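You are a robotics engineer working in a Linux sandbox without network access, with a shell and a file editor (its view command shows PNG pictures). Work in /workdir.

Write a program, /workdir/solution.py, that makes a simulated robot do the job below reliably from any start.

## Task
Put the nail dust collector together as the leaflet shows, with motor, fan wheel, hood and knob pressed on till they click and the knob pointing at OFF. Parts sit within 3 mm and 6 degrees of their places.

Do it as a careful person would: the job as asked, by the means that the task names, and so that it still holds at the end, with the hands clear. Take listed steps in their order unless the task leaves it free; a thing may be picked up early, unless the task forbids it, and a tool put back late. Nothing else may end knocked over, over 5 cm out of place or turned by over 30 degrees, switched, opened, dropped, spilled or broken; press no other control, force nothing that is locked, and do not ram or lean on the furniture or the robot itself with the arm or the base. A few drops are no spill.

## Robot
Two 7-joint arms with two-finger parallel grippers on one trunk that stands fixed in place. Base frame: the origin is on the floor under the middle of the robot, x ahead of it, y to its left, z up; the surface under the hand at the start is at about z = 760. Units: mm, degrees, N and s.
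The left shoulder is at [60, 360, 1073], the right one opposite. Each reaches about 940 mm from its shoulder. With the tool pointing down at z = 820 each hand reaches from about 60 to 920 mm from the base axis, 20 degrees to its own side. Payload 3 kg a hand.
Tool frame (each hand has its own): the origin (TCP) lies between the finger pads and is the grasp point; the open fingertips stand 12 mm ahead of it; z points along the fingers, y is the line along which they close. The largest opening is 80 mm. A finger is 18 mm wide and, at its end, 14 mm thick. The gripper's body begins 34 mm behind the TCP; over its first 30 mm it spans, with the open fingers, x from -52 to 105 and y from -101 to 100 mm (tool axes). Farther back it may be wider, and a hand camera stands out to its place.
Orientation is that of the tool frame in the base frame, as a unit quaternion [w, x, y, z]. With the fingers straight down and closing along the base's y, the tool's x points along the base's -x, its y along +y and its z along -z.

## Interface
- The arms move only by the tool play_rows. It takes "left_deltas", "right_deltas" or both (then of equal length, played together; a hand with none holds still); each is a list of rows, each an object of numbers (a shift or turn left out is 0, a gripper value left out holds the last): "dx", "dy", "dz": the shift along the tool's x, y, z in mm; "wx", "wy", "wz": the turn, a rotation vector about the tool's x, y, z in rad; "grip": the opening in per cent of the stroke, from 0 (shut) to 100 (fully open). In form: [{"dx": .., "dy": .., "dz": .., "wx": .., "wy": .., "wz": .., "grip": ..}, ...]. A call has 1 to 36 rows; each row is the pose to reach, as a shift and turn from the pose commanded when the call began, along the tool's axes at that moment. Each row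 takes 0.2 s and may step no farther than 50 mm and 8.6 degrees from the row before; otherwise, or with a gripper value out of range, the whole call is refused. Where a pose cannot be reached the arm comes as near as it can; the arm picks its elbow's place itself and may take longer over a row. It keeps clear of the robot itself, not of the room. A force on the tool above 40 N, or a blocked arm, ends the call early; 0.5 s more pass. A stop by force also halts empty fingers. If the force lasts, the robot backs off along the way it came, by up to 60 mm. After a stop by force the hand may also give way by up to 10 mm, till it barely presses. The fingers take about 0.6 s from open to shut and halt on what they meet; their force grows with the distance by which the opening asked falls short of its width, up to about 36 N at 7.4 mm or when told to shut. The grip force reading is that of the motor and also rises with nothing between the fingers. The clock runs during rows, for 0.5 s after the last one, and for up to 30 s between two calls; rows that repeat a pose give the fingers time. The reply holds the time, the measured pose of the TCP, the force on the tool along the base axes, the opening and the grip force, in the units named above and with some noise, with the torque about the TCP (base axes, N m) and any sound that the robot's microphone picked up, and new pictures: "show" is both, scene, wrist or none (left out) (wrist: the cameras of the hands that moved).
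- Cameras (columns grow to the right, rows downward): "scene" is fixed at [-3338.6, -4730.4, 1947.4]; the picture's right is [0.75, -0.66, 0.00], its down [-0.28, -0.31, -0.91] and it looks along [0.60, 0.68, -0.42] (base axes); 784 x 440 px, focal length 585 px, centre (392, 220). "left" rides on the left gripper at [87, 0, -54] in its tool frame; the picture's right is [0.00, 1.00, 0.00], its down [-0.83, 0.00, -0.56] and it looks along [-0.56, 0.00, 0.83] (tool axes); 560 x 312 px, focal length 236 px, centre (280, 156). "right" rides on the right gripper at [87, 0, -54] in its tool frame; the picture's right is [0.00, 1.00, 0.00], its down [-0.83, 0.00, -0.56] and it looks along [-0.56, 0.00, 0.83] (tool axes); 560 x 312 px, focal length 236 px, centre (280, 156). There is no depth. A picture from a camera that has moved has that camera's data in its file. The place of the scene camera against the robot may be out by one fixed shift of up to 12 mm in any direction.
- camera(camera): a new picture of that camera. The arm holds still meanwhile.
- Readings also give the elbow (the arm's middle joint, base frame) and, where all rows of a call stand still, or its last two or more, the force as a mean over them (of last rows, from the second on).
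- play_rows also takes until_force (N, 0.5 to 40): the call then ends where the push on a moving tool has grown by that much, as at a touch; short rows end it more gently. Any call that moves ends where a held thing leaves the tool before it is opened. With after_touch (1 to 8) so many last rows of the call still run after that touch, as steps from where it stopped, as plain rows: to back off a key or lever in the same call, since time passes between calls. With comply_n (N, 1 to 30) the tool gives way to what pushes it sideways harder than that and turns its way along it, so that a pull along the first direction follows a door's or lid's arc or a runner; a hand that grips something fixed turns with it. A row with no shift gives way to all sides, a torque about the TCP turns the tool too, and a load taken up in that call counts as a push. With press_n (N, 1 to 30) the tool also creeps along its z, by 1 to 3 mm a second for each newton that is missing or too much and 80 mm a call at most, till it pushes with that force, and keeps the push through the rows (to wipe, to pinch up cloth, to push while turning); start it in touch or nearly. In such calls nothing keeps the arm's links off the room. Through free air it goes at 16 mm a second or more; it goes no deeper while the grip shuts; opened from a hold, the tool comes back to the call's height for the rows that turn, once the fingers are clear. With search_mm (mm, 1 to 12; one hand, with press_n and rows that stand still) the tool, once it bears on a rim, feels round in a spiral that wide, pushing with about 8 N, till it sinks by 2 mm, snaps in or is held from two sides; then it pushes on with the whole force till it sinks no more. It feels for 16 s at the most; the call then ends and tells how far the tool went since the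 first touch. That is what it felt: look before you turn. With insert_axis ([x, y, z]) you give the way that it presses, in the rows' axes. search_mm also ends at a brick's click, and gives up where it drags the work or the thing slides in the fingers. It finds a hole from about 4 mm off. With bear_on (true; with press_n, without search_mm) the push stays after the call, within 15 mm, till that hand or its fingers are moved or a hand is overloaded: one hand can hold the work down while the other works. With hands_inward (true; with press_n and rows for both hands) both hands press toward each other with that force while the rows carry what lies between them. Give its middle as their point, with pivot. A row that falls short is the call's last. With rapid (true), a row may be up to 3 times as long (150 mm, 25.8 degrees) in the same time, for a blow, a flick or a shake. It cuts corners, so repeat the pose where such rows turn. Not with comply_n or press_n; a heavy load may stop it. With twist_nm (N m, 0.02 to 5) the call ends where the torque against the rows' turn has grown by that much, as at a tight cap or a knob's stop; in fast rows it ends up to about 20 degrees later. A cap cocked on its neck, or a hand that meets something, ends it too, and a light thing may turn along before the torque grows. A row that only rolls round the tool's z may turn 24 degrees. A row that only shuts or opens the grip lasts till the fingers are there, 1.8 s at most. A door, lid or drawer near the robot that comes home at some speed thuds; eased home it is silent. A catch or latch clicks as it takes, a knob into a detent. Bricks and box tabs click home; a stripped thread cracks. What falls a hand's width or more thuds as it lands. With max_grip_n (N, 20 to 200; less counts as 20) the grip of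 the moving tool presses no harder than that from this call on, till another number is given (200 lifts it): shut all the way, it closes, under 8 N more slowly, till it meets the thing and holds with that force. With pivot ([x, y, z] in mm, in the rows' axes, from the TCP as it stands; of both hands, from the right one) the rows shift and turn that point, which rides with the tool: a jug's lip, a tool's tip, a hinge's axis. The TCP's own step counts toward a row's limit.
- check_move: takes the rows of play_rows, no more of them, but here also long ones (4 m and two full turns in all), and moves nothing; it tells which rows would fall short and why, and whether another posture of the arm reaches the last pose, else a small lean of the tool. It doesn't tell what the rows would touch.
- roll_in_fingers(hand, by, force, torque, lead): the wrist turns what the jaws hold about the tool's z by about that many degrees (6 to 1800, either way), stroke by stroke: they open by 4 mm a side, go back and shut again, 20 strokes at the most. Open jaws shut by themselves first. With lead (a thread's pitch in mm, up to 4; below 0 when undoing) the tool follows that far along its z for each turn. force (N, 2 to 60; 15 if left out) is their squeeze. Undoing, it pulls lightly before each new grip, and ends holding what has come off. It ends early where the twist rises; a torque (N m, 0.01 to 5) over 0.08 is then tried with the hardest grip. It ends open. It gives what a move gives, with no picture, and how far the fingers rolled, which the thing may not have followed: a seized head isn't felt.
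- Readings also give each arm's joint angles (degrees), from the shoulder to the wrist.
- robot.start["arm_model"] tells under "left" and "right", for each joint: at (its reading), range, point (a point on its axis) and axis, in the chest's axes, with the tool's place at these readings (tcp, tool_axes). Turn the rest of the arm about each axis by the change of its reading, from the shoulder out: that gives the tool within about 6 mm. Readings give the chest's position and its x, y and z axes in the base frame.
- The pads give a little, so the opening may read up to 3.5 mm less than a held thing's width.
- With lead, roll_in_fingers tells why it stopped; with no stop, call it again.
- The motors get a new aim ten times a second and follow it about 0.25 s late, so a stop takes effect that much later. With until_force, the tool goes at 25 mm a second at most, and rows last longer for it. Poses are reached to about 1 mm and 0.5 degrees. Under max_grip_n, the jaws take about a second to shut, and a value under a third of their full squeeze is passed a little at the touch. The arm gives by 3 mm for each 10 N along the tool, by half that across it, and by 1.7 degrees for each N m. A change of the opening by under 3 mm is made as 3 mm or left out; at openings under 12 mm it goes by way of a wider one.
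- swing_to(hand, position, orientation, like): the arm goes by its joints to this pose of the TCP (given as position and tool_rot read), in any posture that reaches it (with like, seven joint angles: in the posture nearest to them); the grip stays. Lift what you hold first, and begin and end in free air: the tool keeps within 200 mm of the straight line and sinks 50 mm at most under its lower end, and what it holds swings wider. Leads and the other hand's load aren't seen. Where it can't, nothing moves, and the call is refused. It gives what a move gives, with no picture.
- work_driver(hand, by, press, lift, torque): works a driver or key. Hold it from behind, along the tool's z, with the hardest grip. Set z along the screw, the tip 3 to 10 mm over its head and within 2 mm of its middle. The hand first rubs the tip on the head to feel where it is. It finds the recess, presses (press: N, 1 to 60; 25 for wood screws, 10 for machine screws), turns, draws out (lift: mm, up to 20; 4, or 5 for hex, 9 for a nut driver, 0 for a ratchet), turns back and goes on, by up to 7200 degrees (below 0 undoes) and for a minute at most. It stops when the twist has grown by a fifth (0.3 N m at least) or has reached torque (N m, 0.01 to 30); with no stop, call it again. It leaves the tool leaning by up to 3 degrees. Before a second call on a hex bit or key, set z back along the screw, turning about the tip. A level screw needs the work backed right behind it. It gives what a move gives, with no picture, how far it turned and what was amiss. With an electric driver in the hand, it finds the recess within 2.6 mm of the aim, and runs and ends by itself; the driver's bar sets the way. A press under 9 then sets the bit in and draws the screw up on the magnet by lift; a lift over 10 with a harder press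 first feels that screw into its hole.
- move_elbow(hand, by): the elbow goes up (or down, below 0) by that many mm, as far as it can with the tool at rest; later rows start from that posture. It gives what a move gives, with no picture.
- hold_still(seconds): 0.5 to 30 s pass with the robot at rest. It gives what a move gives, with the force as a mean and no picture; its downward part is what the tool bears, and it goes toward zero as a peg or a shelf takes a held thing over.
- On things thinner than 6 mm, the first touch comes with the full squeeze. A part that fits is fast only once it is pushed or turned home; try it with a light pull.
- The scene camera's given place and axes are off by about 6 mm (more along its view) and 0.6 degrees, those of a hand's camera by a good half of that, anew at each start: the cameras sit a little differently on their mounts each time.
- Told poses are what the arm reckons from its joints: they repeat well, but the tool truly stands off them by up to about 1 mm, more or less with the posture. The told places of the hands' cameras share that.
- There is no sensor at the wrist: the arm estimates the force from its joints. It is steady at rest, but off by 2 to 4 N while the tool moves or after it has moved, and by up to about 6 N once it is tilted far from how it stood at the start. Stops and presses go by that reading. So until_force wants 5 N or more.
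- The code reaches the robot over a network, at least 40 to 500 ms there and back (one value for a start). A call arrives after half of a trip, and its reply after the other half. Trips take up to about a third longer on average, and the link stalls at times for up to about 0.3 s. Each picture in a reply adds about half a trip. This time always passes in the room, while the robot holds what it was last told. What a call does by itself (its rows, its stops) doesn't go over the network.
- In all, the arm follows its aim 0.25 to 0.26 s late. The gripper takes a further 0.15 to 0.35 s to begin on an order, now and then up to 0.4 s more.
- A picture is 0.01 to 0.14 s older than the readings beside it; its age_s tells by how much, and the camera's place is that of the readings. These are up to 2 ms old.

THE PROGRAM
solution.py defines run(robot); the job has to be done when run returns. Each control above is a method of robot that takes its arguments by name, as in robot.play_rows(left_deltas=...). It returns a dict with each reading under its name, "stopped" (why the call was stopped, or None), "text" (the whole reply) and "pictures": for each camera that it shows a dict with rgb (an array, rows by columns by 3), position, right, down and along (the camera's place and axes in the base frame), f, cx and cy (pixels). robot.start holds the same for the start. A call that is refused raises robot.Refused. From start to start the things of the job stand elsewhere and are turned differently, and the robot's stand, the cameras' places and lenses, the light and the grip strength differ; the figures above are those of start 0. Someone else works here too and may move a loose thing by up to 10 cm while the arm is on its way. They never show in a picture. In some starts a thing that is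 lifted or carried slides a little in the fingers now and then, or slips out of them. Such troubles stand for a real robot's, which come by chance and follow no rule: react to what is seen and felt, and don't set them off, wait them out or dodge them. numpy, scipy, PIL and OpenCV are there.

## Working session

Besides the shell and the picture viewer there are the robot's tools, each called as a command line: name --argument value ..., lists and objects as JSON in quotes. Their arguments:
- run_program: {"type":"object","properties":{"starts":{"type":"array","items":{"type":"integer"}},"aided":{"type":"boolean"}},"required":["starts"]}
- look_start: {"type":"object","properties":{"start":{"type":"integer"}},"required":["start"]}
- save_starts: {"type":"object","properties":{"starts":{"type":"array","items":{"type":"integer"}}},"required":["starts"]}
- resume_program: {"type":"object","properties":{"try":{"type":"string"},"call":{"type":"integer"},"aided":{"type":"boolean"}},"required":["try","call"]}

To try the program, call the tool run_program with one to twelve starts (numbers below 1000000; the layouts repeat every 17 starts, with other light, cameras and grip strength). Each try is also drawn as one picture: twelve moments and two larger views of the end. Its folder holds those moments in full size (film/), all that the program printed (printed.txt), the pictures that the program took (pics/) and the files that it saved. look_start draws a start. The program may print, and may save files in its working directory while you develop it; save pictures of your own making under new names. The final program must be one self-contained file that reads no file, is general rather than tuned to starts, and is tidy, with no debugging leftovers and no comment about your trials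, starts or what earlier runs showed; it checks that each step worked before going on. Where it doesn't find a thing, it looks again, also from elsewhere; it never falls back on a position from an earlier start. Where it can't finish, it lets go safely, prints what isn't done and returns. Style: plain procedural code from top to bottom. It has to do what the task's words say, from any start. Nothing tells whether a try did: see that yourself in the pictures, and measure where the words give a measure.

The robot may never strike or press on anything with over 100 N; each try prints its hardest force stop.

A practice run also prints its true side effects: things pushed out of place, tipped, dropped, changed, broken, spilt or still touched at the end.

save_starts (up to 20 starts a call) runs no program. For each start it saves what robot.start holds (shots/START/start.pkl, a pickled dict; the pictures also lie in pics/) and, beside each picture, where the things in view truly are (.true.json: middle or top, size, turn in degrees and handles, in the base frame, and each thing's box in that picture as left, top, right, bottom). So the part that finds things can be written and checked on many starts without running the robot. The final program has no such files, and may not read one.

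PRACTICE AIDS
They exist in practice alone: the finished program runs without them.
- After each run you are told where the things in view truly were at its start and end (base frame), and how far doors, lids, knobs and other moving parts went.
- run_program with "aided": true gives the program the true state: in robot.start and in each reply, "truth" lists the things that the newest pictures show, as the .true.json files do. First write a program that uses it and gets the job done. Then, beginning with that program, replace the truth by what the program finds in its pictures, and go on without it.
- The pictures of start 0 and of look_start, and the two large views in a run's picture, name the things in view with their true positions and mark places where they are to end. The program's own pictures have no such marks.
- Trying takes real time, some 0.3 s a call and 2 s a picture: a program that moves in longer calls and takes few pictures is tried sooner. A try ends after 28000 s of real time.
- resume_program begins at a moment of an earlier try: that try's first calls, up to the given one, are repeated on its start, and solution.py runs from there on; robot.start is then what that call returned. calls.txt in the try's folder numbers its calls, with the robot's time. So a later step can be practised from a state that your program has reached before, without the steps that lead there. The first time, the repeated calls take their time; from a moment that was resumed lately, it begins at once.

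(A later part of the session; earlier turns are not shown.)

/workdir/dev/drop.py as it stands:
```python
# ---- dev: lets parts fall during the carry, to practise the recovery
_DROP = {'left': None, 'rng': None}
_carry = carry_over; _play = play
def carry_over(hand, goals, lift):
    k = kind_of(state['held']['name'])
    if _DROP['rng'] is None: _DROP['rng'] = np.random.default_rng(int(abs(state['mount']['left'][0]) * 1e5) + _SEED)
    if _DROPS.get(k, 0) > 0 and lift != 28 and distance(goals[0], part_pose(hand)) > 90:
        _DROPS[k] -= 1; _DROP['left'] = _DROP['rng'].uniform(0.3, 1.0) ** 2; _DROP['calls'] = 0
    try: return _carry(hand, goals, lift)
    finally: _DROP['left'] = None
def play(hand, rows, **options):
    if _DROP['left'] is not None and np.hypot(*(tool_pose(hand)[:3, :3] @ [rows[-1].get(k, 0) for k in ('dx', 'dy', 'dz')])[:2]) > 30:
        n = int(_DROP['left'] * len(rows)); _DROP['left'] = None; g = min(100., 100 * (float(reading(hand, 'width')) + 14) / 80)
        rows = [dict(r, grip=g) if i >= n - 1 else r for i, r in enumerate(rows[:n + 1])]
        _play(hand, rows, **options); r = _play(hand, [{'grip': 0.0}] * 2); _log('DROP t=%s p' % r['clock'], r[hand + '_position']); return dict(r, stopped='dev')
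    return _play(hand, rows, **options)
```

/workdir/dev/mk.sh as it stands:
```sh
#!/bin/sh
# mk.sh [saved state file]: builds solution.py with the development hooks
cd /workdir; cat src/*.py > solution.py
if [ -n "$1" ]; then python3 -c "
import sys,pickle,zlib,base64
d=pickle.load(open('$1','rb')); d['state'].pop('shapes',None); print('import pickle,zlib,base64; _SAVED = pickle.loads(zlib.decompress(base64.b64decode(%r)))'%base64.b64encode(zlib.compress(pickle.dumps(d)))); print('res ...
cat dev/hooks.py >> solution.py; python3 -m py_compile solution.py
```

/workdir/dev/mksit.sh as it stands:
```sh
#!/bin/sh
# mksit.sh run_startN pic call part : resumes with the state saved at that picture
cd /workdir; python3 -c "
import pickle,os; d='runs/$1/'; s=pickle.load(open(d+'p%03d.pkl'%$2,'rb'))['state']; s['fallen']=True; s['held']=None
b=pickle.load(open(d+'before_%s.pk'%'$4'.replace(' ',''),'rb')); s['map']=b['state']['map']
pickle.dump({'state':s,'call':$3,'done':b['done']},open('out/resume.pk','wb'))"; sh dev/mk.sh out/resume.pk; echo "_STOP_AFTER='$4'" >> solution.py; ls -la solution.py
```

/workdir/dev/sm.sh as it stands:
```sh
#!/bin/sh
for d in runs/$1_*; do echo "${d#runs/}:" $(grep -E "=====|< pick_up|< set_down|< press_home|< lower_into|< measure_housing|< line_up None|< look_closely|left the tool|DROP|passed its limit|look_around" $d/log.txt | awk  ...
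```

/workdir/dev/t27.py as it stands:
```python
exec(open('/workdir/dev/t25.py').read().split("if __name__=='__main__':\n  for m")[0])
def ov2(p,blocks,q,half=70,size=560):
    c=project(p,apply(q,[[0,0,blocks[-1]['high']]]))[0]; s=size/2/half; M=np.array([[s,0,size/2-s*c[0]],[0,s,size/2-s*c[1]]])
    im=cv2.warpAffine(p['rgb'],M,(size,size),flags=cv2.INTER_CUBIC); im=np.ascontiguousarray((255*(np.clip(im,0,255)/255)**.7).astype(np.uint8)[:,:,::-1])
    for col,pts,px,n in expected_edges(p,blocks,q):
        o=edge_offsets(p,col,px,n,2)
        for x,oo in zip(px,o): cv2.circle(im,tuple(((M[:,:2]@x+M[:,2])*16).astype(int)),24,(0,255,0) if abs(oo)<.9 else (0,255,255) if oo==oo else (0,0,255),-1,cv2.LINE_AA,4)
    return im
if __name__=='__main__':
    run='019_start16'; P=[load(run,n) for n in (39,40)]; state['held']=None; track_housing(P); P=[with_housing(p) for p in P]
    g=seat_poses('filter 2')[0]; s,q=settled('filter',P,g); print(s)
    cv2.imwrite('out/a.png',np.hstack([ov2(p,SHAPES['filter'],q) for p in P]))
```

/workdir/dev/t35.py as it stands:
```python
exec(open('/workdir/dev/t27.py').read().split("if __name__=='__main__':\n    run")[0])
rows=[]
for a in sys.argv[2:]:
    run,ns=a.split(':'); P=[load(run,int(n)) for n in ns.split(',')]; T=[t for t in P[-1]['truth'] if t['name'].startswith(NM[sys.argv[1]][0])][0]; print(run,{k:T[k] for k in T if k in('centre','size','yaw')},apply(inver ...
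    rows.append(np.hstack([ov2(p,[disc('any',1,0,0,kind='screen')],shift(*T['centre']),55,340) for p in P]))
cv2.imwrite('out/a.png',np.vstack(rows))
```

resume_program --try "027_start7" --call 282 --aided true

```text
start 7: the program ran to its end; ended at 925 s after 70 calls; force stops 0; side effects: none; picture: runs/032_start7/film.png
truly, at the start (base frame, mm): dust collector housing middle [664.0, 124.0, 802.0], turned 170.0 degrees; fan guard middle [776.0, 423.0, 779.0], turned 89.0 degrees; filter cassette middle [587.0, -213.0, 781.0], turned -155.0 degrees; filter cassette middle [733.0, -213.0, 781.0], turned -141.0 degrees; fan motor middle [624.0, 251.0, 787.0], turned 169.0 degrees; fan wheel middle [722.0, 296.0, 781.0], turned -91.0 degrees; grille hood middle [658.0, -61.0, 788.0], turned 150.0 degrees; speed knob middle [645.0, 366.0, 778.0], turned -84.0 degrees; blue parts board middle [657.0, -134.0, 767.0], turned -91.0 degrees; teal parts board middle [683.0, 374.0, 771.0], turned -91.0 degrees; practice nail middle [864.0, 242.0, 775.0], turned -94.0 degrees; practice nail middle [867.0, 326.0, 775.0], turned -88.0 degrees; cotton pad middle [843.0, -216.0, 768.0], its own corners [[812.0, -187.0, 767.0], [812.0, -237.0, 767.0], [873.0, -245.0, 767.0], [873.0, -195.0, 767.0]], 100% lying open
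truly, at the end (base frame, mm): dust collector housing middle [664.0, 124.0, 802.0], turned 170.0 degrees; fan guard middle [686.0, 121.0, 826.0], turned -10.0 degrees; filter cassette middle [720.0, 115.0, 832.0], turned 170.0 degrees; filter cassette middle [652.0, 127.0, 832.0], turned 170.0 degrees; grille hood middle [685.0, 121.0, 848.0], turned 170.0 degrees; speed knob middle [645.0, 366.0, 778.0], turned -84.0 degrees
truly, parts that move: pink curing lamp ten second button slides from 0 (shut) to 3 (open) mm: -0 at the start, -0 to -0 on the way, -0 at the end; pink curing lamp thirty second button slides from 0 (shut) to 3 (open) mm: -0 at the start, -0 to -0 on the way, -0 at the end; pink curing lamp sixty second button slides from 0 (shut) to 3 (open) mm: -0 at the start, -0 to -0 on the way, -0 at the end; acetone pump slides from 0 (shut) to 8 (open) mm: -0 at the start, -0 to -0 on the way, -0 at the end
Fitted the motor.
Fitted the wheel.
Fitted the guard.
Fitted the filter 1.
Fitted the filter 2.
Stopped: dev stop. Not fitted: hood, knob.
calls [352, 16] cpu 75
```

```bash
cd /workdir && python3 dev/t34.py 032 hood | cut -c1-130; sh dev/mksit.sh 027_start15 26 89 wheel
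```

```text
032_start7
  ===== hood after call 283
   #294 pic4 0.86 [-30. 140.   7.] lean [-5.1, 2.2]
      -> ERR [-0.6, -0.4, 0.5, 0.3] 23.3s
   #310 pic8 0.91 [  1. 182.   6.] lean [0.0, 0.0]
   #319 pic12 0.89 [  1. 182.   6.] lean [0.0, -0.0]
      -> ERR [-0.1, 0.2, -0.2, 0.5] 42.2s
      od {cost:3.94, risk:3.14, hand:left, grip:[0, -39, 34.9, -5, 0, 180.0], spot:None}
-rw-r--r-- 1 agent agent 1056775 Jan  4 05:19 solution.pyresume at call 89
```

resume_program --try "027_start15" --call 89 --aided true

```text
start 15: the program ran to its end; ended at 386 s after 59 calls; force stops 0; side effects: none; picture: runs/033_start15/film.png
truly, at the start (base frame, mm): dust collector housing middle [655.0, 227.0, 800.0], turned -88.0 degrees; fan guard middle [663.0, 573.0, 778.0], turned 14.0 degrees; filter cassette middle [593.0, -142.0, 779.0], turned -9.0 degrees; filter cassette middle [716.0, -143.0, 779.0], turned 7.0 degrees; fan motor middle [557.0, 381.0, 785.0], turned 3.0 degrees; fan wheel middle [640.0, 452.0, 779.0], turned -75.0 degrees; grille hood middle [675.0, 7.0, 786.0], turned -83.0 degrees; speed knob middle [558.0, 448.0, 777.0], turned -12.0 degrees; blue parts board middle [663.0, -61.0, 765.0], turned -83.0 degrees; teal parts board middle [582.0, 518.0, 769.0], turned -75.0 degrees; cotton pad middle [847.0, -132.0, 766.0], its own corners [[809.0, -113.0, 765.0], [824.0, -161.0, 765.0], [884.0, -151.0, 765.0], [869.0, -103.0, 765.0]], 100% lying open; cotton pad middle [840.0, -64.0, 766.0], its own corners [[806.0, -39.0, 765.0], [812.0, -88.0, 765.0], [873.0, -89.0, 765.0], [866.0, -39.0, 765.0]], 100% lying open; instrument tray middle [867.0, -279.0, 777.0], turned -84.0 degrees
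truly, at the end (base frame, mm): dust collector housing middle [655.0, 227.0, 800.0], turned -88.0 degrees; filter cassette middle [593.0, -142.0, 779.0], turned -9.0 degrees; filter cassette middle [716.0, -143.0, 779.0], turned 7.0 degrees; fan motor middle [654.0, 248.0, 788.0], turned 10.0 degrees; fan wheel middle [654.0, 248.0, 803.0], turned -103.0 degrees; grille hood middle [675.0, 7.0, 786.0], turned -83.0 degrees
truly, parts that move: acetone pump slides from 0 (shut) to 8 (open) mm: -0 at the start, -0 to -0 on the way, -0 at the end; pink curing lamp thirty second button slides from 0 (shut) to 3 (open) mm: -0 at the start, -0 to -0 on the way, -0 at the end; pink curing lamp sixty second button slides from 0 (shut) to 3 (open) mm: -0 at the start, -0 to -0 on the way, -0 at the end
Fitted the motor.
Stopped: dev stop. Not fitted: wheel, guard, filter 1, filter 2, hood, knob.
calls [148, 13] cpu 30
```

```bash
cd /workdir && cp -r src src_v5 && sh dev/mk.sh && cat dev/drop.py >> solution.py && echo "_DROPS={'motor':1,'knob':1}; _SEED=5" >> solution.py; df -h . | tail -1
```

```text
/dev/vda        252G  9.9G   72G  13% /
```

run_program --starts '[1,3,4,5,8,10,13,14]' --aided true

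```text
start 1: the program ran to its end; ended at 943 s after 388 calls; force stops 0; side effects: none; picture: runs/034_start1/film.png
truly, at the start (base frame, mm): dust collector housing middle [603.0, 246.0, 800.0], turned -64.0 degrees; fan guard middle [554.0, 616.0, 780.0], turned -71.0 degrees; filter cassette middle [696.0, -115.0, 779.0], turned 27.0 degrees; filter cassette middle [771.0, -109.0, 779.0], turned 16.0 degrees; fan motor middle [567.0, 394.0, 785.0], turned -127.0 degrees; fan wheel middle [646.0, 444.0, 778.0], turned -76.0 degrees; grille hood middle [742.0, 37.0, 785.0], turned 17.0 degrees; speed knob middle [577.0, 519.0, 776.0], turned -167.0 degrees; teal parts board middle [589.0, 510.0, 768.0], turned -76.0 degrees; blue parts board middle [705.0, -36.0, 765.0], turned -74.0 degrees; cotton pad middle [910.0, -6.0, 765.0], its own corners [[873.0, 13.0, 765.0], [886.0, -34.0, 765.0], [947.0, -27.0, 765.0], [933.0, 22.0, 765.0]], 100% lying open; cotton pad middle [927.0, -74.0, 765.0], its own corners [[887.0, -60.0, 765.0], [909.0, -105.0, 765.0], [966.0, -87.0, 765.0], [945.0, -42.0, 765.0]], 100% lying open
truly, at the end (base frame, mm): dust collector housing middle [603.0, 247.0, 800.0], turned -64.0 degrees; filter cassette middle [609.0, 235.0, 830.0], turned -64.0 degrees; grille hood middle [593.0, 266.0, 845.0], turned -64.0 degrees; speed knob middle [620.0, 173.0, 836.0], turned -65.0 degrees; teal parts board middle [589.0, 510.0, 768.0], turned -76.0 degrees
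truly, parts that move: acetone pump slides from 0 (shut) to 8 (open) mm: -0 at the start, -0 to -0 on the way, -0 at the end
Fitted the motor.
Fitted the wheel.
Fitted the guard.
Fitted the filter 1.
Fitted the filter 2.
Fitted the hood.
Fitted the knob.
calls [388, 92] cpu 215

start 3: the program ran to its end; ended at 1402 s after 540 calls; force stops 2, the hardest at 58 N; side effects: none; picture: runs/034_start3/film.png
truly, at the start (base frame, mm): dust collector housing middle [665.0, 269.0, 806.0], turned -169.0 degrees; fan guard middle [580.0, 587.0, 787.0], turned 85.0 degrees; filter cassette middle [714.0, -141.0, 785.0], turned -16.0 degrees; filter cassette middle [822.0, -109.0, 785.0], turned 13.0 degrees; fan motor middle [597.0, 374.0, 791.0], turned 29.0 degrees; fan wheel middle [684.0, 427.0, 784.0], turned -75.0 degrees; grille hood middle [811.0, 103.0, 790.0], turned -63.0 degrees; speed knob middle [570.0, 457.0, 782.0], turned 15.0 degrees; teal parts board middle [625.0, 492.0, 774.0], turned -75.0 degrees; practice nail middle [823.0, 508.0, 779.0], turned -71.0 degrees; practice nail middle [801.0, 590.0, 779.0], turned -72.0 degrees; practice nail middle [844.0, 426.0, 779.0], turned -77.0 degrees
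truly, at the end (base frame, mm): dust collector housing middle [666.0, 267.0, 806.0], turned -169.0 degrees; fan guard middle [687.0, 272.0, 829.0], turned 11.0 degrees; filter cassette middle [721.0, 277.0, 836.0], turned 11.0 degrees; filter cassette middle [653.0, 265.0, 836.0], turned 11.0 degrees; grille hood middle [687.0, 271.0, 851.0], turned -169.0 degrees; speed knob middle [590.0, 269.0, 842.0], turned -169.0 degrees; teal parts board middle [631.0, 488.0, 774.0], turned -75.0 degrees
truly, parts that move: acetone pump slides from 0 (shut) to 8 (open) mm: -0 at the start, -0 to -0 on the way, -0 at the end; pink curing lamp sixty second button slides from 0 (shut) to 3 (open) mm: -0 at the start, -0 to -0 on the way, -0 at the end
Fitted the motor.
Fitted the wheel.
Fitted the guard.
Fitted the filter 1.
Fitted the filter 2.
Fitted the hood.
Fitted the knob.
calls [540, 131] cpu 328

start 4: the program ran to its end; ended at 634 s after 261 calls; force stops 0; side effects: none; picture: runs/034_start4/film.png
truly, at the start (base frame, mm): dust collector housing middle [690.0, 256.0, 790.0], turned -76.0 degrees; fan guard middle [619.0, 563.0, 773.0], turned -76.0 degrees; filter cassette middle [692.0, -117.0, 769.0], turned -68.0 degrees; filter cassette middle [849.0, -98.0, 769.0], turned 119.0 degrees; fan motor middle [569.0, 416.0, 775.0], turned -152.0 degrees; fan wheel middle [679.0, 446.0, 769.0], turned 27.0 degrees; grille hood middle [704.0, 22.0, 776.0], turned 38.0 degrees; speed knob middle [540.0, 507.0, 766.0], turned -145.0 degrees; blue parts board middle [756.0, -35.0, 755.0], turned -80.0 degrees; teal parts board middle [607.0, 496.0, 759.0], turned -76.0 degrees; practice nail middle [825.0, 427.0, 763.0], turned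 -78.0 degrees; practice nail middle [804.0, 510.0, 763.0], turned -72.0 degrees
truly, at the end (base frame, mm): dust collector housing middle [690.0, 256.0, 790.0], turned -76.0 degrees; fan guard middle [685.0, 277.0, 814.0], turned -76.0 degrees; filter cassette middle [677.0, 310.0, 820.0], turned 104.0 degrees; filter cassette middle [692.0, 245.0, 820.0], turned 104.0 degrees; grille hood middle [684.0, 277.0, 836.0], turned -76.0 degrees; speed knob middle [692.0, 180.0, 827.0], turned -76.0 degrees; teal parts board middle [607.0, 496.0, 759.0], turned -76.0 degrees
truly, parts that move: acetone pump slides from 0 (shut) to 8 (open) mm: -0 at the start, -0 to -0 on the way, -0 at the end; pink curing lamp ten second button slides from 0 (shut) to 3 (open) mm: -0 at the start, -0 to -0 on the way, -0 at the end
Fitted the motor.
Fitted the wheel.
Fitted the guard.
Fitted the filter 1.
Fitted the filter 2.
Fitted the hood.
Fitted the knob.
calls [261, 58] cpu 94

start 5: the program ran to its end; ended at 1305 s after 576 calls; force stops 1, the hardest at 40 N; side effects: none; picture: runs/034_start5/film.png
truly, at the start (base frame, mm): dust collector housing middle [756.0, -81.0, 790.0], turned -102.0 degrees; fan guard middle [799.0, 287.0, 765.0], turned 70.0 degrees; filter cassette middle [605.0, -428.0, 769.0], turned -99.0 degrees; filter cassette middle [702.0, -454.0, 769.0], turned -16.0 degrees; fan motor middle [747.0, 95.0, 775.0], turned -104.0 degrees; fan wheel middle [844.0, 108.0, 768.0], turned 127.0 degrees; grille hood middle [695.0, -287.0, 775.0], turned 113.0 degrees; speed knob middle [763.0, 168.0, 766.0], turned -14.0 degrees; teal parts board middle [828.0, 172.0, 758.0], turned -104.0 degrees; blue parts board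 middle [685.0, -358.0, 755.0], turned -106.0 degrees
truly, at the end (base frame, mm): dust collector housing middle [757.0, -81.0, 790.0], turned -102.0 degrees; grille hood middle [761.0, -60.0, 835.0], turned -101.0 degrees; speed knob middle [749.0, 125.0, 766.0], turned -15.0 degrees
truly, parts that move: acetone pump slides from 0 (shut) to 8 (open) mm: -0 at the start, -0 to -0 on the way, -0 at the end; pink curing lamp ten second button slides from 0 (shut) to 3 (open) mm: -0 at the start, -0 to -0 on the way, -0 at the end; pink curing lamp thirty second button slides from 0 (shut) to 3 (open) mm: -0 at the start, -0 to -0 on the way, -0 at the end; pink curing lamp sixty second button slides from 0 (shut) to 3 (open) mm: -0 at the start, -0 to -0 on the way, -0 at the end; drill bit turns from 0 (shut) to 360 (open) degrees: 0 at the start, 0 to 0 on the way, 0 at the end
Fitted the motor.
Fitted the wheel.
Fitted the guard.
Fitted the filter 1.
Fitted the filter 2.
Fitted the hood.
Stopped: the knob won't go into its place. Not fitted: knob.
calls [576, 142] cpu 258

start 8: the program ran to its end; ended at 1289 s after 518 calls; force stops 1, the hardest at 40 N; side effects: none; picture: runs/034_start8/film.png
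truly, at the start (base frame, mm): dust collector housing middle [668.0, 162.0, 788.0], turned -86.0 degrees; fan guard middle [720.0, 499.0, 767.0], turned 100.0 degrees; filter cassette middle [654.0, -217.0, 767.0], turned 5.0 degrees; filter cassette middle [759.0, -197.0, 767.0], turned 56.0 degrees; fan motor middle [573.0, 345.0, 773.0], turned -90.0 degrees; fan wheel middle [673.0, 362.0, 767.0], turned -90.0 degrees; grille hood middle [683.0, -60.0, 774.0], turned -1.0 degrees; speed knob middle [571.0, 420.0, 765.0], turned 0.0 degrees; blue parts board middle [689.0, -125.0, 753.0], turned -85.0 degrees; teal parts board middle [633.0, 440.0, 757.0], turned -90.0 degrees; cotton pad middle [909.0, -184.0, 754.0], its own corners [[871.0, -167.0, 753.0], [888.0, -214.0, 753.0], [948.0, -201.0, 753.0], [930.0, -154.0, 753.0]], 100% lying open; practice nail middle [838.0, 339.0, 761.0], turned -84.0 degrees; gel brush middle [824.0, 89.0, 755.0], turned -84.0 degrees; cotton pad middle [899.0, -115.0, 754.0], its own corners [[864.0, -92.0, 753.0], [873.0, -141.0, 753.0], [934.0, -139.0, 753.0], [925.0, -89.0, 753.0]], 100% lying open
truly, at the end (base frame, mm): dust collector housing middle [668.0, 162.0, 788.0], turned -86.0 degrees; filter cassette middle [669.0, 150.0, 818.0], turned -85.0 degrees; grille hood middle [666.0, 183.0, 834.0], turned -86.0 degrees; speed knob middle [658.0, 86.0, 825.0], turned -85.0 degrees; teal parts board middle [633.0, 440.0, 757.0], turned -90.0 degrees
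truly, parts that move: acetone pump slides from 0 (shut) to 8 (open) mm: -0 at the start, -0 to -0 on the way, -0 at the end; pink curing lamp ten second button slides from 0 (shut) to 3 (open) mm: -0 at the start, -0 to -0 on the way, -0 at the end; pink curing lamp thirty second button slides from 0 (shut) to 3 (open) mm: -0 at the start, -0 to -0 on the way, -0 at the end; pink curing lamp sixty second button slides from 0 (shut) to 3 (open) mm: -0 at the start, -0 to -0 on the way, -0 at the end
Fitted the motor.
Fitted the wheel.
Fitted the guard.
Fitted the filter 1.
Fitted the filter 2.
Fitted the hood.
Fitted the knob.
calls [518, 126] cpu 284

start 10: the program ran to its end; ended at 1282 s after 506 calls; force stops 0; side effects: none; picture: runs/034_start10/film.png
truly, at the start (base frame, mm): dust collector housing middle [431.0, 449.0, 790.0], turned -42.0 degrees; fan guard middle [306.0, 801.0, 768.0], turned 122.0 degrees; filter cassette middle [684.0, 184.0, 769.0], turned 40.0 degrees; filter cassette middle [750.0, 239.0, 769.0], turned 40.0 degrees; fan wheel middle [371.0, 654.0, 769.0], turned -47.0 degrees; grille hood middle [594.0, 302.0, 776.0], turned -160.0 degrees; gel brush middle [644.0, 517.0, 757.0], turned -49.0 degrees; gel brush middle [669.0, 540.0, 757.0], turned -45.0 degrees; gel brush middle [693.0, 563.0, 757.0], turned -47.0 degrees; practice nail middle [513.0, 730.0, 763.0], turned -49.0 degrees; teal parts board middle [288.0, 684.0, 759.0], turned -47.0 degrees; blue parts board middle [661.0, 279.0, 755.0], turned -50.0 degrees; pink gel pot middle [677.0, 672.0, 761.0], turned -47.0 degrees; red polish pot middle [732.0, 613.0, 761.0], turned -47.0 degrees
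truly, at the end (base frame, mm): dust collector housing middle [431.0, 448.0, 790.0], turned -41.0 degrees; fan guard middle [416.0, 462.0, 814.0], turned 139.0 degrees; filter cassette middle [441.0, 438.0, 820.0], turned 139.0 degrees; grille hood middle [415.0, 462.0, 836.0], turned -42.0 degrees; speed knob middle [476.0, 387.0, 827.0], turned -42.0 degrees
truly, parts that move: pink curing lamp ten second button slides from 0 (shut) to 3 (open) mm: -0 at the start, -0 to -0 on the way, -0 at the end; pink curing lamp thirty second button slides from 0 (shut) to 3 (open) mm: -0 at the start, -0 to -0 on the way, -0 at the end; pink curing lamp sixty second button slides from 0 (shut) to 3 (open) mm: -0 at the start, -0 to -0 on the way, -0 at the end
Fitted the motor.
Fitted the wheel.
Fitted the guard.
Fitted the filter 2.
Fitted the filter 1.
Fitted the hood.
Fitted the knob.
calls [506, 129] cpu 290

start 13: the program ran to its end; ended at 650 s after 268 calls; force stops 1, the hardest at 40 N; side effects: gel brush was pushed out of place; picture: runs/034_start13/film.png
truly, at the start (base frame, mm): dust collector housing middle [782.0, -14.0, 800.0], turned -94.0 degrees; fan guard middle [831.0, 336.0, 783.0], turned 127.0 degrees; filter cassette middle [672.0, -357.0, 779.0], turned 64.0 degrees; filter cassette middle [825.0, -370.0, 779.0], turned -42.0 degrees; fan motor middle [739.0, 144.0, 785.0], turned 12.0 degrees; fan wheel middle [835.0, 172.0, 779.0], turned -91.0 degrees; grille hood middle [731.0, -205.0, 786.0], turned 80.0 degrees; speed knob middle [734.0, 231.0, 776.0], turned -1.0 degrees; blue parts board middle [746.0, -279.0, 765.0], turned -96.0 degrees; teal parts board middle [796.0, 251.0, 769.0], turned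 -91.0 degrees
truly, at the end (base frame, mm): dust collector housing middle [782.0, -14.0, 800.0], turned -94.0 degrees; fan guard middle [783.0, 8.0, 824.0], turned 85.0 degrees; filter cassette middle [781.0, -26.0, 830.0], turned 86.0 degrees; filter cassette middle [785.0, 42.0, 830.0], turned -94.0 degrees; grille hood middle [783.0, 8.0, 846.0], turned -94.0 degrees
Fitted the motor.
Fitted the wheel.
Fitted the guard.
Fitted the filter 1.
Fitted the filter 2.
Fitted the hood.
Stopped: the knob is out of reach. Not fitted: knob.
calls [268, 63] cpu 111

start 14: the program ran to its end; ended at 973 s after 366 calls; force stops 0; side effects: dc knob on the floor; picture: runs/034_start14/film.png
truly, at the start (base frame, mm): dust collector housing middle [665.0, 336.0, 795.0], turned -72.0 degrees; fan guard middle [576.0, 683.0, 776.0], turned -157.0 degrees; filter cassette middle [679.0, -33.0, 774.0], turned -140.0 degrees; filter cassette middle [796.0, -25.0, 774.0], turned 17.0 degrees; fan motor middle [590.0, 498.0, 780.0], turned -70.0 degrees; fan wheel middle [678.0, 548.0, 773.0], turned -70.0 degrees; grille hood middle [729.0, 115.0, 780.0], turned -73.0 degrees; speed knob middle [561.0, 549.0, 771.0], turned -29.0 degrees; teal parts board middle [614.0, 607.0, 763.0], turned -70.0 degrees
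truly, at the end (base frame, mm): dust collector housing middle [665.0, 336.0, 795.0], turned -72.0 degrees; fan guard middle [658.0, 356.0, 818.0], turned -72.0 degrees; filter cassette middle [647.0, 389.0, 825.0], turned -72.0 degrees; grille hood middle [658.0, 356.0, 840.0], turned -72.0 degrees
truly, parts that move: acetone pump slides from 0 (shut) to 8 (open) mm: -0 at the start, -0 to -0 on the way, -0 at the end; pink curing lamp ten second button slides from 0 (shut) to 3 (open) mm: -0 at the start, -0 to -0 on the way, -0 at the end; drill bit turns from 0 (shut) to 360 (open) degrees: 0 at the start, 0 to 0 on the way, 0 at the end
Fitted the motor.
Fitted the wheel.
Fitted the guard.
Fitted the filter 1.
Fitted the filter 2.
Fitted the hood.
Stopped: the knob is nowhere to be seen. Not fitted: knob.
calls [366, 99] cpu 266
```

```bash
cd /workdir && sh dev/sm.sh 034 | sed 's/| wheel.*| knob/| knob/'; python3 dev/t34.py 034_start5 knob | cut -c1-150 | sed -n 6,34p;  python3 dev/t34.py 034_start13 knob | cut -c1-150 | tail -n +6; python3 dev/t34.py 034_start14 knob | cut -c1-150 | tail -n +6; grep -h -B3 "passed its limit" runs/034_start3/log.txt | cut -c1-170
```

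```text
034_start1: | motor: .73 p DROP line_! .63 .66 pick_! .64 pick_! .65 pick_! .64 .69 p set_d! .61 p set_d! .69 p l| knob: .93 p DROP line_! .46 P
034_start10: look_! look_!| motor: .76 p DROP line_! .65 pick_! .77 p l| knob: .99 p DROP line_! .23 .21 .52 p set_d! .61 p set_d! .84 p set_d! .84 p set_d! .84 p set_d! .84 p set_d! .83 p set_d! .99 p l
034_start13: | motor: .66 p DROP line_! .65 p l| knob: .96 p DROP line_! .66 .91
034_start14: | motor: .71 p DROP line_! .59 .59 p set_d! .56 p set_d! .64 p l| knob: .98 p DROP line_! .23 .20 .17 .08
034_start3: | motor: .68 p DROP line_! .59 .69 .66 p set_d! .59 p set_d! .62 p l| knob: .97 p DROP line_! .54 p set_d! .39 .54 p LIMIT set_d! .80 p set_d! .82 p LIMIT set_d! .89 p set_d! .97 p l
034_start4: | motor: .67 p DROP line_! .75 p l| knob: .95 p DROP line_! .48 P
034_start5: | motor: .70 SLIP pick_! .72 p DROP line_! .23 .45 .43 p l| knob: .98 p SLIP DROP line_! .97 .98 p set_d! .99 p set_d! .99 p set_d! .98 p set_d! .99 p set_d! .98 p set_d! .98 p set_d! .98 p set_d! .99 p set_d! .98 p set_d! .99 p set_d! .99 p set_d! .97 p set_d!
034_start8: | motor: .65 p SLIP DROP line_! .52 p set_d! .53 p SLIP set_d! .52 pick_! .63 pick_! .61 p set_d! .71 p l| knob: .97 pick_! .70 .80 pick_! .82 p DROP line_! .53 pick_! .70 p set_d! .87 pick_! .81 .74 pick_! .96 pick_! .94 LIMIT pick_! .94 .92 p l
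   DROP at [-117.  -36.  130.]
   DROP at [-117.  -36.  131.]
   #297 pic75 0.97 [-183.  -54.    5.] lean [0.0, 0.0]
   #306 pic79 0.98 [-183.  -54.    4.] lean [0.0, -0.0]
      -> ERR [0.1, 0.6, -0.6, 0.2] 32.1s
      ob {cost:10.03, risk:0.00, hand:left, grip:[0, 0, 18.5, 0, 0, -37.0], spot:[749.1, 125.2, 757.2, 0, 0, -15.0]}
   #328 pic84 0.99 [-180.  -48.    5.] lean [0.0, -0.0]
      -> ERR [0.1, 0.3, -0.1, 0.1] 0.7s
      ob {cost:10.00, risk:0.00, hand:left, grip:[0, 0, 18.5, 0, 0, -58.6], spot:[749.1, 125.2, 757.2, 0, 0, -15.0]}
   #349 pic89 0.99 [-179.  -48.    4.] lean [0.0, -0.0]
      -> ERR [0.6, 0.5, -0.6, 0.8] 0.7s
      ob {cost:10.00, risk:0.00, hand:left, grip:[0, 0, 18.5, 0, 0, -62.7], spot:[749.1, 125.2, 757.2, 0, 0, -15.0]}
   #370 pic94 0.98 [-180.  -48.    5.] lean [-0.0, -0.0]
      -> ERR [0.3, 0.8, 0.1, 0.3] 0.7s
      ob {cost:10.00, risk:0.00, hand:left, grip:[0, 0, 18.5, 0, 0, -54.0], spot:[749.1, 125.2, 757.2, 0, 0, -15.0]}
   #391 pic99 0.99 [-179.  -48.    5.] lean [-0.0, -0.0]
      -> ERR [0.2, 0.9, -0.2, 0.1] 0.7s
      ob {cost:10.00, risk:0.00, hand:left, grip:[0, 0, 18.5, 0, 0, -62.5], spot:[749.1, 125.2, 757.2, 0, 0, -15.0]}
   #412 pic104 0.98 [-180.  -48.    5.] lean [0.0, -0.0]
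      -> ERR [0.5, 0.4, -0.1, 0.5] 0.7s
      ob {cost:10.00, risk:0.00, hand:left, grip:[0, 0, 14.5, 0, 0, -36.9], spot:[749.1, 125.2, 757.2, 0, 0, -15.0]}
   #433 pic109 0.98 [-179.  -48.    5.] lean [-0.0, -0.0]
      -> ERR [0.3, 0.8, -0.0, 0.9] 0.7s
      ob {cost:10.00, risk:0.00, hand:left, grip:[0, 0, 18.5, 0, 0, -50.7], spot:[749.1, 125.2, 757.2, 0, 0, -15.0]}
   #454 pic114 0.98 [-179.  -48.    5.] lean [-0.0, -0.0]
      -> ERR [0.7, 0.9, -0.4, 0.5] 0.6s
      ob {cost:10.00, risk:0.00, hand:left, grip:[0, 0, 14.5, 0, 0, -50.8], spot:[749.1, 125.2, 757.2, 0, 0, -15.0]}
   #475 pic119 0.99 [-179.  -48.    5.] lean [0.0, -0.0]
      -> ERR [0.5, 0.2, -0.4, 0.9] 0.6s
   DROP at [ 70. -21. 134.]
   #256 pic59 0.66 [ 69. 116.   1.] lean [-0.0, -0.0]
   #267 pic63 0.91 [ 69. 116.   0.] lean [-0.0, -0.0]
      -> ERR [-0.8, 0.5, 0.4, -1.1] 30.7s
   DROP at [-45. -23. 129.]
   #311 pic77 0.23 [-245.  218.    4.] lean [0.0, 0.0]
   #321 pic81 0.20 [-234.  -86.    3.] lean [0.0, -0.0]
   #341 pic89 0.17 [ 297. -158.   15.] lean [-3.1, -1.8]
   #365 pic99 0.08 [ 459. -291.   28.] lean [15.8, -4.4]
      #420 pic103 left [607.4, 411.0, 822.0, 22.2, 14.7, -54.4] q [-3.0, 30.0, 3.0, 114.0, -29.0, 55.0, -33.0]
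      held moved [-0.0, 0.1, -0.2, 0.1, -27.0, -0.0]
    < look_at_held pic103 ERR [-1.6, -0.8, 0.5, 5.4] 0.1s
    #421 t=1095.3 play_ l n=5 p (609.40, 413.90, 817.00) F (-1.00, 0.00, 1.10) w 16.00 STOP stopped in row 4 (left hand): the force on the tool passed its limit at 58 N (
--
      #472 pic117 left [627.9, 466.4, 821.8, 23.8, 40.6, -9.0] q [5.0, 50.0, -9.0, 83.0, -17.0, 88.0, -6.0]
      held moved [0.2, 0.1, -0.4, 1.3, -3.8, 3.4]
    < look_at_held pic117 ERR [-0.7, -0.5, -0.1, -143.8] 0.1s
    #473 t=1237.6 play_ l n=3 p (625.60, 465.60, 810.80) F (-1.00, 1.90, 0.10) w 27.00 STOP stopped in row 3 (left hand): the force on the tool passed its limit at 40 N (
```

```bash
cd /workdir && for s in 10 3; do sed -n '/===== knob/,$p' runs/034_start$s/log.txt | grep -E "> pick_up|held moved|< measure |until_force=6|> let_go" | cut -c1-165 | sed 's/  */ /g' | sed -n 5,34p; echo; done; grep -B2 -A1 "passed its limit" runs/034_start13/log.txt runs/034_start5/log.txt runs/034_start8/log.txt | cut -c1-170
```

```text
 held moved [-0.0, 0.0, -1.2, 2.6, -0.0, 2.6]
 held moved [0.1, 0.0, 0.1, 17.3, -0.2, 20.4]
 #324 t=772.4 play_ l n=13 until_force=6 p (552.50, 309.10, 789.10) F (1.90, -0.80, -2.00) w 27.00 STOP stopped in row 4 (left hand): the force on the tool change
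 > let_go left
< measure None [554.5, 325.3, 772.2, -3.5, 89.6, -70.8] ERR [-0.7, -0.0, 0.2, -16.7] 17.5s
 > pick_up knob {cost:35.41, risk:12.38, hand:left, grip:[1.9, -6.2, 12.2, 84.2, 25.7, -97.0], spot:[559.7, 306.1, 768.0, -36.0, -21.7, 15.0]}
 held moved [0.2, -2.1, -0.7, 20.7, -9.4, -0.5]
 held moved [0.2, -0.0, 0.4, 0.1, 0.1, 0.0]
 #350 t=850.1 play_ l n=13 until_force=6 p (557.20, 307.70, 781.30) F (1.30, -1.00, 0.40) w 30.70 STOP stopped in row 10 (left hand): the force on the tool change
 > let_go left
< measure None [559.7, 301.4, 775.0, -0.6, 0.4, 69.2] ERR [0.7, -0.7, -0.2, 49.2] 13.5s
 > pick_up knob {cost:49.51, risk:2.98, hand:left, grip:[4.0, -1.3, -3.0, -12.7, -37.9, 161.5], spot:[573.3, 275.8, 776.9, -66.4, 22.2, 53.0]}
 held moved [-0.1, 0.3, -0.5, 42.0, -0.1, -50.3]
 #372 t=914.7 play_ l n=19 until_force=6 p (559.50, 297.10, 778.00) F (2.40, -1.30, 1.60) w 26.70 STOP stopped in row 16 (left hand): the force on the tool change
 > let_go left
< measure None [559.7, 301.2, 774.9, -0.5, 0.3, 70.8] ERR [0.7, -0.9, -0.3, 60.9] 13.0s
 > pick_up knob {cost:50.51, risk:2.94, hand:left, grip:[-1.2, -2.8, -3.7, -25.7, 11.2, -113.5], spot:[563.1, 305.7, 775.0, 49.8, 62.6, -152.1]}
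 held moved [0.1, -0.0, -0.0, -24.4, -0.0, -45.8]
 #394 t=977.2 play_ l n=19 until_force=6 p (562.70, 301.60, 778.70) F (2.30, -1.30, -0.90) w 26.70 STOP stopped in row 17 (left hand): the force on the tool chang
 > let_go left
< measure None [559.5, 300.9, 774.8, 0.3, 0.4, 67.1] ERR [0.4, -0.0, -0.4, -123.8] 13.3s
 > pick_up knob {cost:51.29, risk:2.38, hand:right, grip:[2.8, -1.2, -3.7, -11.0, -25.8, -23.0], spot:[619.1, 281.7, 775.0, 9.7, -79.4, 163.9]}
 held moved [0.0, 0.0, 0.1, 12.4, -1.3, 23.9]
 #417 t=1052.4 play_ r n=19 until_force=6 p (560.10, 297.90, 777.90) F (-0.10, -0.90, 1.40) w 27.00 STOP stopped in row 16 (right hand): the force on the tool cha
 > let_go right
< measure None [559.5, 300.6, 775.2, 0.7, -1.7, -126.6] ERR [-0.2, -0.3, 0.0, 172.9] 12.5s
 > pick_up knob {cost:49.48, risk:2.92, hand:left, grip:[-0.1, 4.2, -3.0, 40.0, 1.2, -88.2], spot:[574.5, 275.3, 776.9, -61.7, 33.1, 153.5]}
 held moved [0.0, 0.2, -0.2, 11.6, 0.0, -13.9]
 held moved [-0.0, -0.1, -0.3, -20.5, -0.0, 24.5]
 #444 t=1130.8 play_ l n=12 until_force=6 p (575.10, 275.80, 782.20) F (0.80, -2.30, -1.40) w 26.70 STOP stopped in row 10 (left hand): the force on the tool chan

 held moved [6.3, -1.5, 4.6, -5.9, -28.1, 23.4]
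 #377 t=953.1 play_ l n=15 until_force=6 p (600.20, 353.30, 794.50) F (0.30, -1.60, 0.10) w 16.00
 > let_go left
< measure None [616.8, 350.6, 787.8, -49.3, 65.9, 117.7] ERR [0.3, -0.3, -1.3, -173.1] 46.9s
 > pick_up knob {cost:47.89, risk:12.56, hand:left, grip:[-3.6, 9.3, 8.0, -84.1, -32.1, 8.9], spot:[610.5, 418.9, 786.7, 52.7, -72.9, -75.0]}
 held moved [-1.7, -0.4, -0.8, -2.1, -26.6, 11.7]
 held moved [-0.0, 0.1, -0.2, 0.1, -27.0, -0.0]
 #422 t=1096.8 play_ l n=18 until_force=6 p (610.00, 414.30, 813.90) F (-0.10, 1.40, 0.20) w 16.00 STOP stopped in row 4 (left hand): the force on the tool change
 > let_go left
< measure None [601.6, 426.6, 786.7, 75.3, -49.2, 37.0] ERR [-0.9, -0.3, -1.3, 69.0] 11.8s
 > pick_up knob {cost:24.14, risk:2.06, hand:left, grip:[6.1, 2.2, 5.7, -28.5, 79.0, 19.8], spot:[609.1, 444.0, 782.2, 14.3, -39.5, 0.0]}
 held moved [0.1, -0.0, -0.5, 12.1, -0.0, -1.4]
 held moved [0.2, -0.0, -0.4, 0.0, -0.0, 0.2]
 #448 t=1168.2 play_ l n=13 until_force=6 p (609.70, 443.00, 792.20) F (-1.80, -0.60, -1.40) w 26.90 STOP stopped in row 10 (left hand): the force on the tool cha
 > let_go left
< measure None [616.2, 442.0, 788.1, 0.9, 1.9, -31.1] ERR [-0.0, -0.9, -2.1, -18.4] 11.5s
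 > pick_up knob {cost:50.07, risk:0.86, hand:left, grip:[1.6, 2.1, -3.9, 19.3, -14.2, 53.6], spot:[625.1, 467.5, 791.1, 25.5, 65.2, 32.3]}
 held moved [-0.0, -0.1, -0.5, 6.8, 0.0, 15.3]
 held moved [0.2, 0.1, -0.4, 1.3, -3.8, 3.4]
 #474 t=1239.2 play_ l n=14 until_force=6 p (626.20, 467.20, 806.70) F (-2.40, 2.00, 0.90) w 27.00 STOP stopped in row 5 (left hand): the force on the tool change
 > let_go left
< measure None [611.7, 470.6, 786.8, 25.6, 86.2, 112.1] ERR [-0.5, -0.7, -1.2, 39.1] 12.0s
 > pick_up knob {cost:16.10, risk:2.54, hand:left, grip:[3.2, 4.0, 16.0, -40.6, 32.5, -128.6], spot:[615.7, 473.4, 779.8, 24.2, 17.8, 75.0]}
 held moved [0.1, -0.0, -0.3, -17.8, 0.0, -13.9]
 held moved [0.2, -0.1, 0.1, -25.4, 0.0, -19.9]
 #500 t=1309.3 play_ l n=13 until_force=6 p (622.40, 471.10, 798.50) F (-0.70, 0.20, 0.60) w 26.80 STOP stopped in row 8 (left hand): the force on the tool change
 > let_go left
< measure None [617.3, 476.4, 772.9, -0.0, -0.0, 30.6] ERR [-0.7, -0.6, -0.9, -0.4] 12.5s
 > pick_up knob {cost:0.45, risk:0.17, hand:left, grip:[0.0, 0.0, 14.5, -0.0, 0.0, 20.0], spot:None}
 held moved [0.1, 0.1, -0.3, -0.0, -0.0, 0.0]

runs/034_start13/log.txt-    #161 t=381.1 play_ r n=2 p (769.90, 42.80, 856.90) F (-0.10, -0.20, 0.70) w 51.20
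runs/034_start13/log.txt-    #162 t=383.1 play_ r n=7 until_force=6 p (769.40, 43.10, 851.20) F (0.80, 0.80, 1.00) w 51.20 STOP stopped in row 6 (right hand): the force o
runs/034_start13/log.txt:    #163 t=385.2 play_ r n=4 press_n=10 search_mm=3 insert_axis=[0.20495530435970233, -0.00035341501816798555, 0.9787712696604077] p (767.30, 41.
runs/034_start13/log.txt-  < lower_into_seat True [-32.5, -2.8, 62.1, -0.4, 0.6, 179.4] 0.0s
--
runs/034_start5/log.txt-  < lower_into_seat True [33.9, -0.5, 64.4, -0.1, -0.2, -180.0] 0.0s
runs/034_start5/log.txt-  > let_go right
runs/034_start5/log.txt:    #227 t=565.8 play_ r n=3 p (754.50, -92.00, 843.30) F (0.70, 1.50, -0.30) w 57.10 STOP stopped in row 2 (right hand): the force on the tool pa
runs/034_start5/log.txt-    #228 t=567.3 play_ r n=4 p (754.20, -92.10, 864.10) F (1.40, -0.40, -1.40) w 57.10
--
runs/034_start8/log.txt-    fit (pic117) moved [0.5, 0.1, 0.0, 0.0, -0.0, 0.3] [0.94]
runs/034_start8/log.txt-    #469 t=1176.2 play_ l n=3 p (675.80, 438.30, 796.00) F (1.60, -1.40, -1.30) w 39.90
runs/034_start8/log.txt:    #470 t=1178.2 play_ l n=8 until_force=7 p (675.80, 438.90, 775.30) F (-1.50, -2.30, -0.90) w 39.90 STOP stopped in row 7 (left hand): the forc
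runs/034_start8/log.txt-    #471 t=1179.8 play_ l n=5 p (675.90, 439.40, 889.60) F (-0.70, -1.40, -1.10) w 39.90
```

```bash
cd /workdir && for s in 10 3 8; do python3 dev/t34.py 034_start$s knob | grep pic | cut -c1-70 | tr '\n' ';' | sed 's/  */ /g'; echo; done
```

```text
 #254 pic61 0.99 [-228. 18. 6.] lean [-0.0, -0.0]; #278 pic66 0.23 [ 37. -23. 113.] lean [-13.6, -6.7]; #287 pic70 0.21 [ 37. -11. 108.] lean [-18.4, -0.2]; #310 pic81 0.52 [ 55. -17. 100.] lean [-0.5, -0.2]; #337 pic88 0.61 [195. -10. 19.] lean [-3.5, 89.6]; #363 pic95 0.84 [214. -24. 22.] lean [-0.6, 0.4]; #385 pic101 0.84 [215. -24. 22.] lean [-0.5, 0.3]; #407 pic107 0.84 [215. -25. 22.] lean [0.3, 0.4]; #430 pic113 0.84 [215. -25. 22.] lean [0.7, -1.7]; #458 pic120 0.83 [243. -29. 20.] lean [-79.0, 40.2]; #485 pic127 0.99 [246. -19. 6.] lean [0.0, -0.0];
 #345 pic81 0.97 [ 81. -202. 6.] lean [0.0, -0.0]; #368 pic86 0.54 [ 73. -86. 20.] lean [-71.1, 54.8]; #390 pic92 0.39 [ 68. -83. 19.] lean [-50.1, 73.6]; #408 pic100 0.54 [ 54. -90. 21.] lean [-49.3, 65.9]; #435 pic107 0.80 [ 54. -167. 20.] lean [75.3, -49.2]; #461 pic114 0.82 [ 37. -180. 21.] lean [0.9, 1.9]; #487 pic121 0.89 [ 36. -209. 20.] lean [25.6, 86.2]; #513 pic128 0.97 [ 30. -213. 6.] lean [-0.0, -0.0];
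 #327 pic80 0.97 [-243. -76. 5.] lean [-0.0, -0.0]; pick failed; #337 pic83 0.70 [-310. -14. 5.] lean [0.0, -0.0]; #341 pic85 0.80 [-310. -14. 5.] lean [0.0, -0.0]; pick failed; #353 pic88 0.82 [-310. -14. 5.] lean [0.0, -0.0]; #375 pic93 0.53 [-263. 5. 19.] lean [0.8, -89.8]; pick failed; #386 pic96 0.70 [-263. 5. 20.] lean [-3.3, 89.6]; #412 pic103 0.87 [-256. 7. 5.] lean [0.0, 0.0]; pick failed; #424 pic106 0.81 [-257. 7. 5.] lean [-0.0, -0.0]; #440 pic110 0.74 [-255. 30. 5.] lean [-0.0, 0.0]; pick failed; #452 pic113 0.96 [-255. 30. 5.] lean [-0.0, -0.0]; pick failed; #464 pic116 0.94 [-255. 30. 5.] lean [0.0, -0.0]; pick failed; #476 pic119 0.94 [-255. 30. 5.] lean [-0.0, -0.0]; #493 pic123 0.92 [-253. 53. 5.] lean [-0.0, 0.0];
```

```bash
cd /workdir && sed -i 's/,55,340)/,40,260)/' dev/t35.py && python3 dev/t35.py knob 034_start10:63,64,65,66 034_start10:85,86,87,88 034_start3:104,105,106,107 034_start8:100,101,104,117
```

```text
034_start10 {'centre': [445.0, 413.0, 846.0], 'size': [28.0, 28.0, 16.0], 'yaw': -33.0} [ 54.64 -16.92  93.18]
034_start10 {'centre': [547.0, 325.0, 772.0], 'size': [28.0, 28.0, 16.0], 'yaw': 92.0} [189.24 -14.94  19.02]
034_start3 {'centre': [598.0, 420.0, 788.0], 'size': [28.0, 28.0, 16.0], 'yaw': -32.0} [  59.24 -161.3    20.84]
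034_start8 {'centre': [676.0, 440.0, 765.0], 'size': [28.0, 28.0, 16.0], 'yaw': -22.0} [-255.89   30.42   14.6 ]
```

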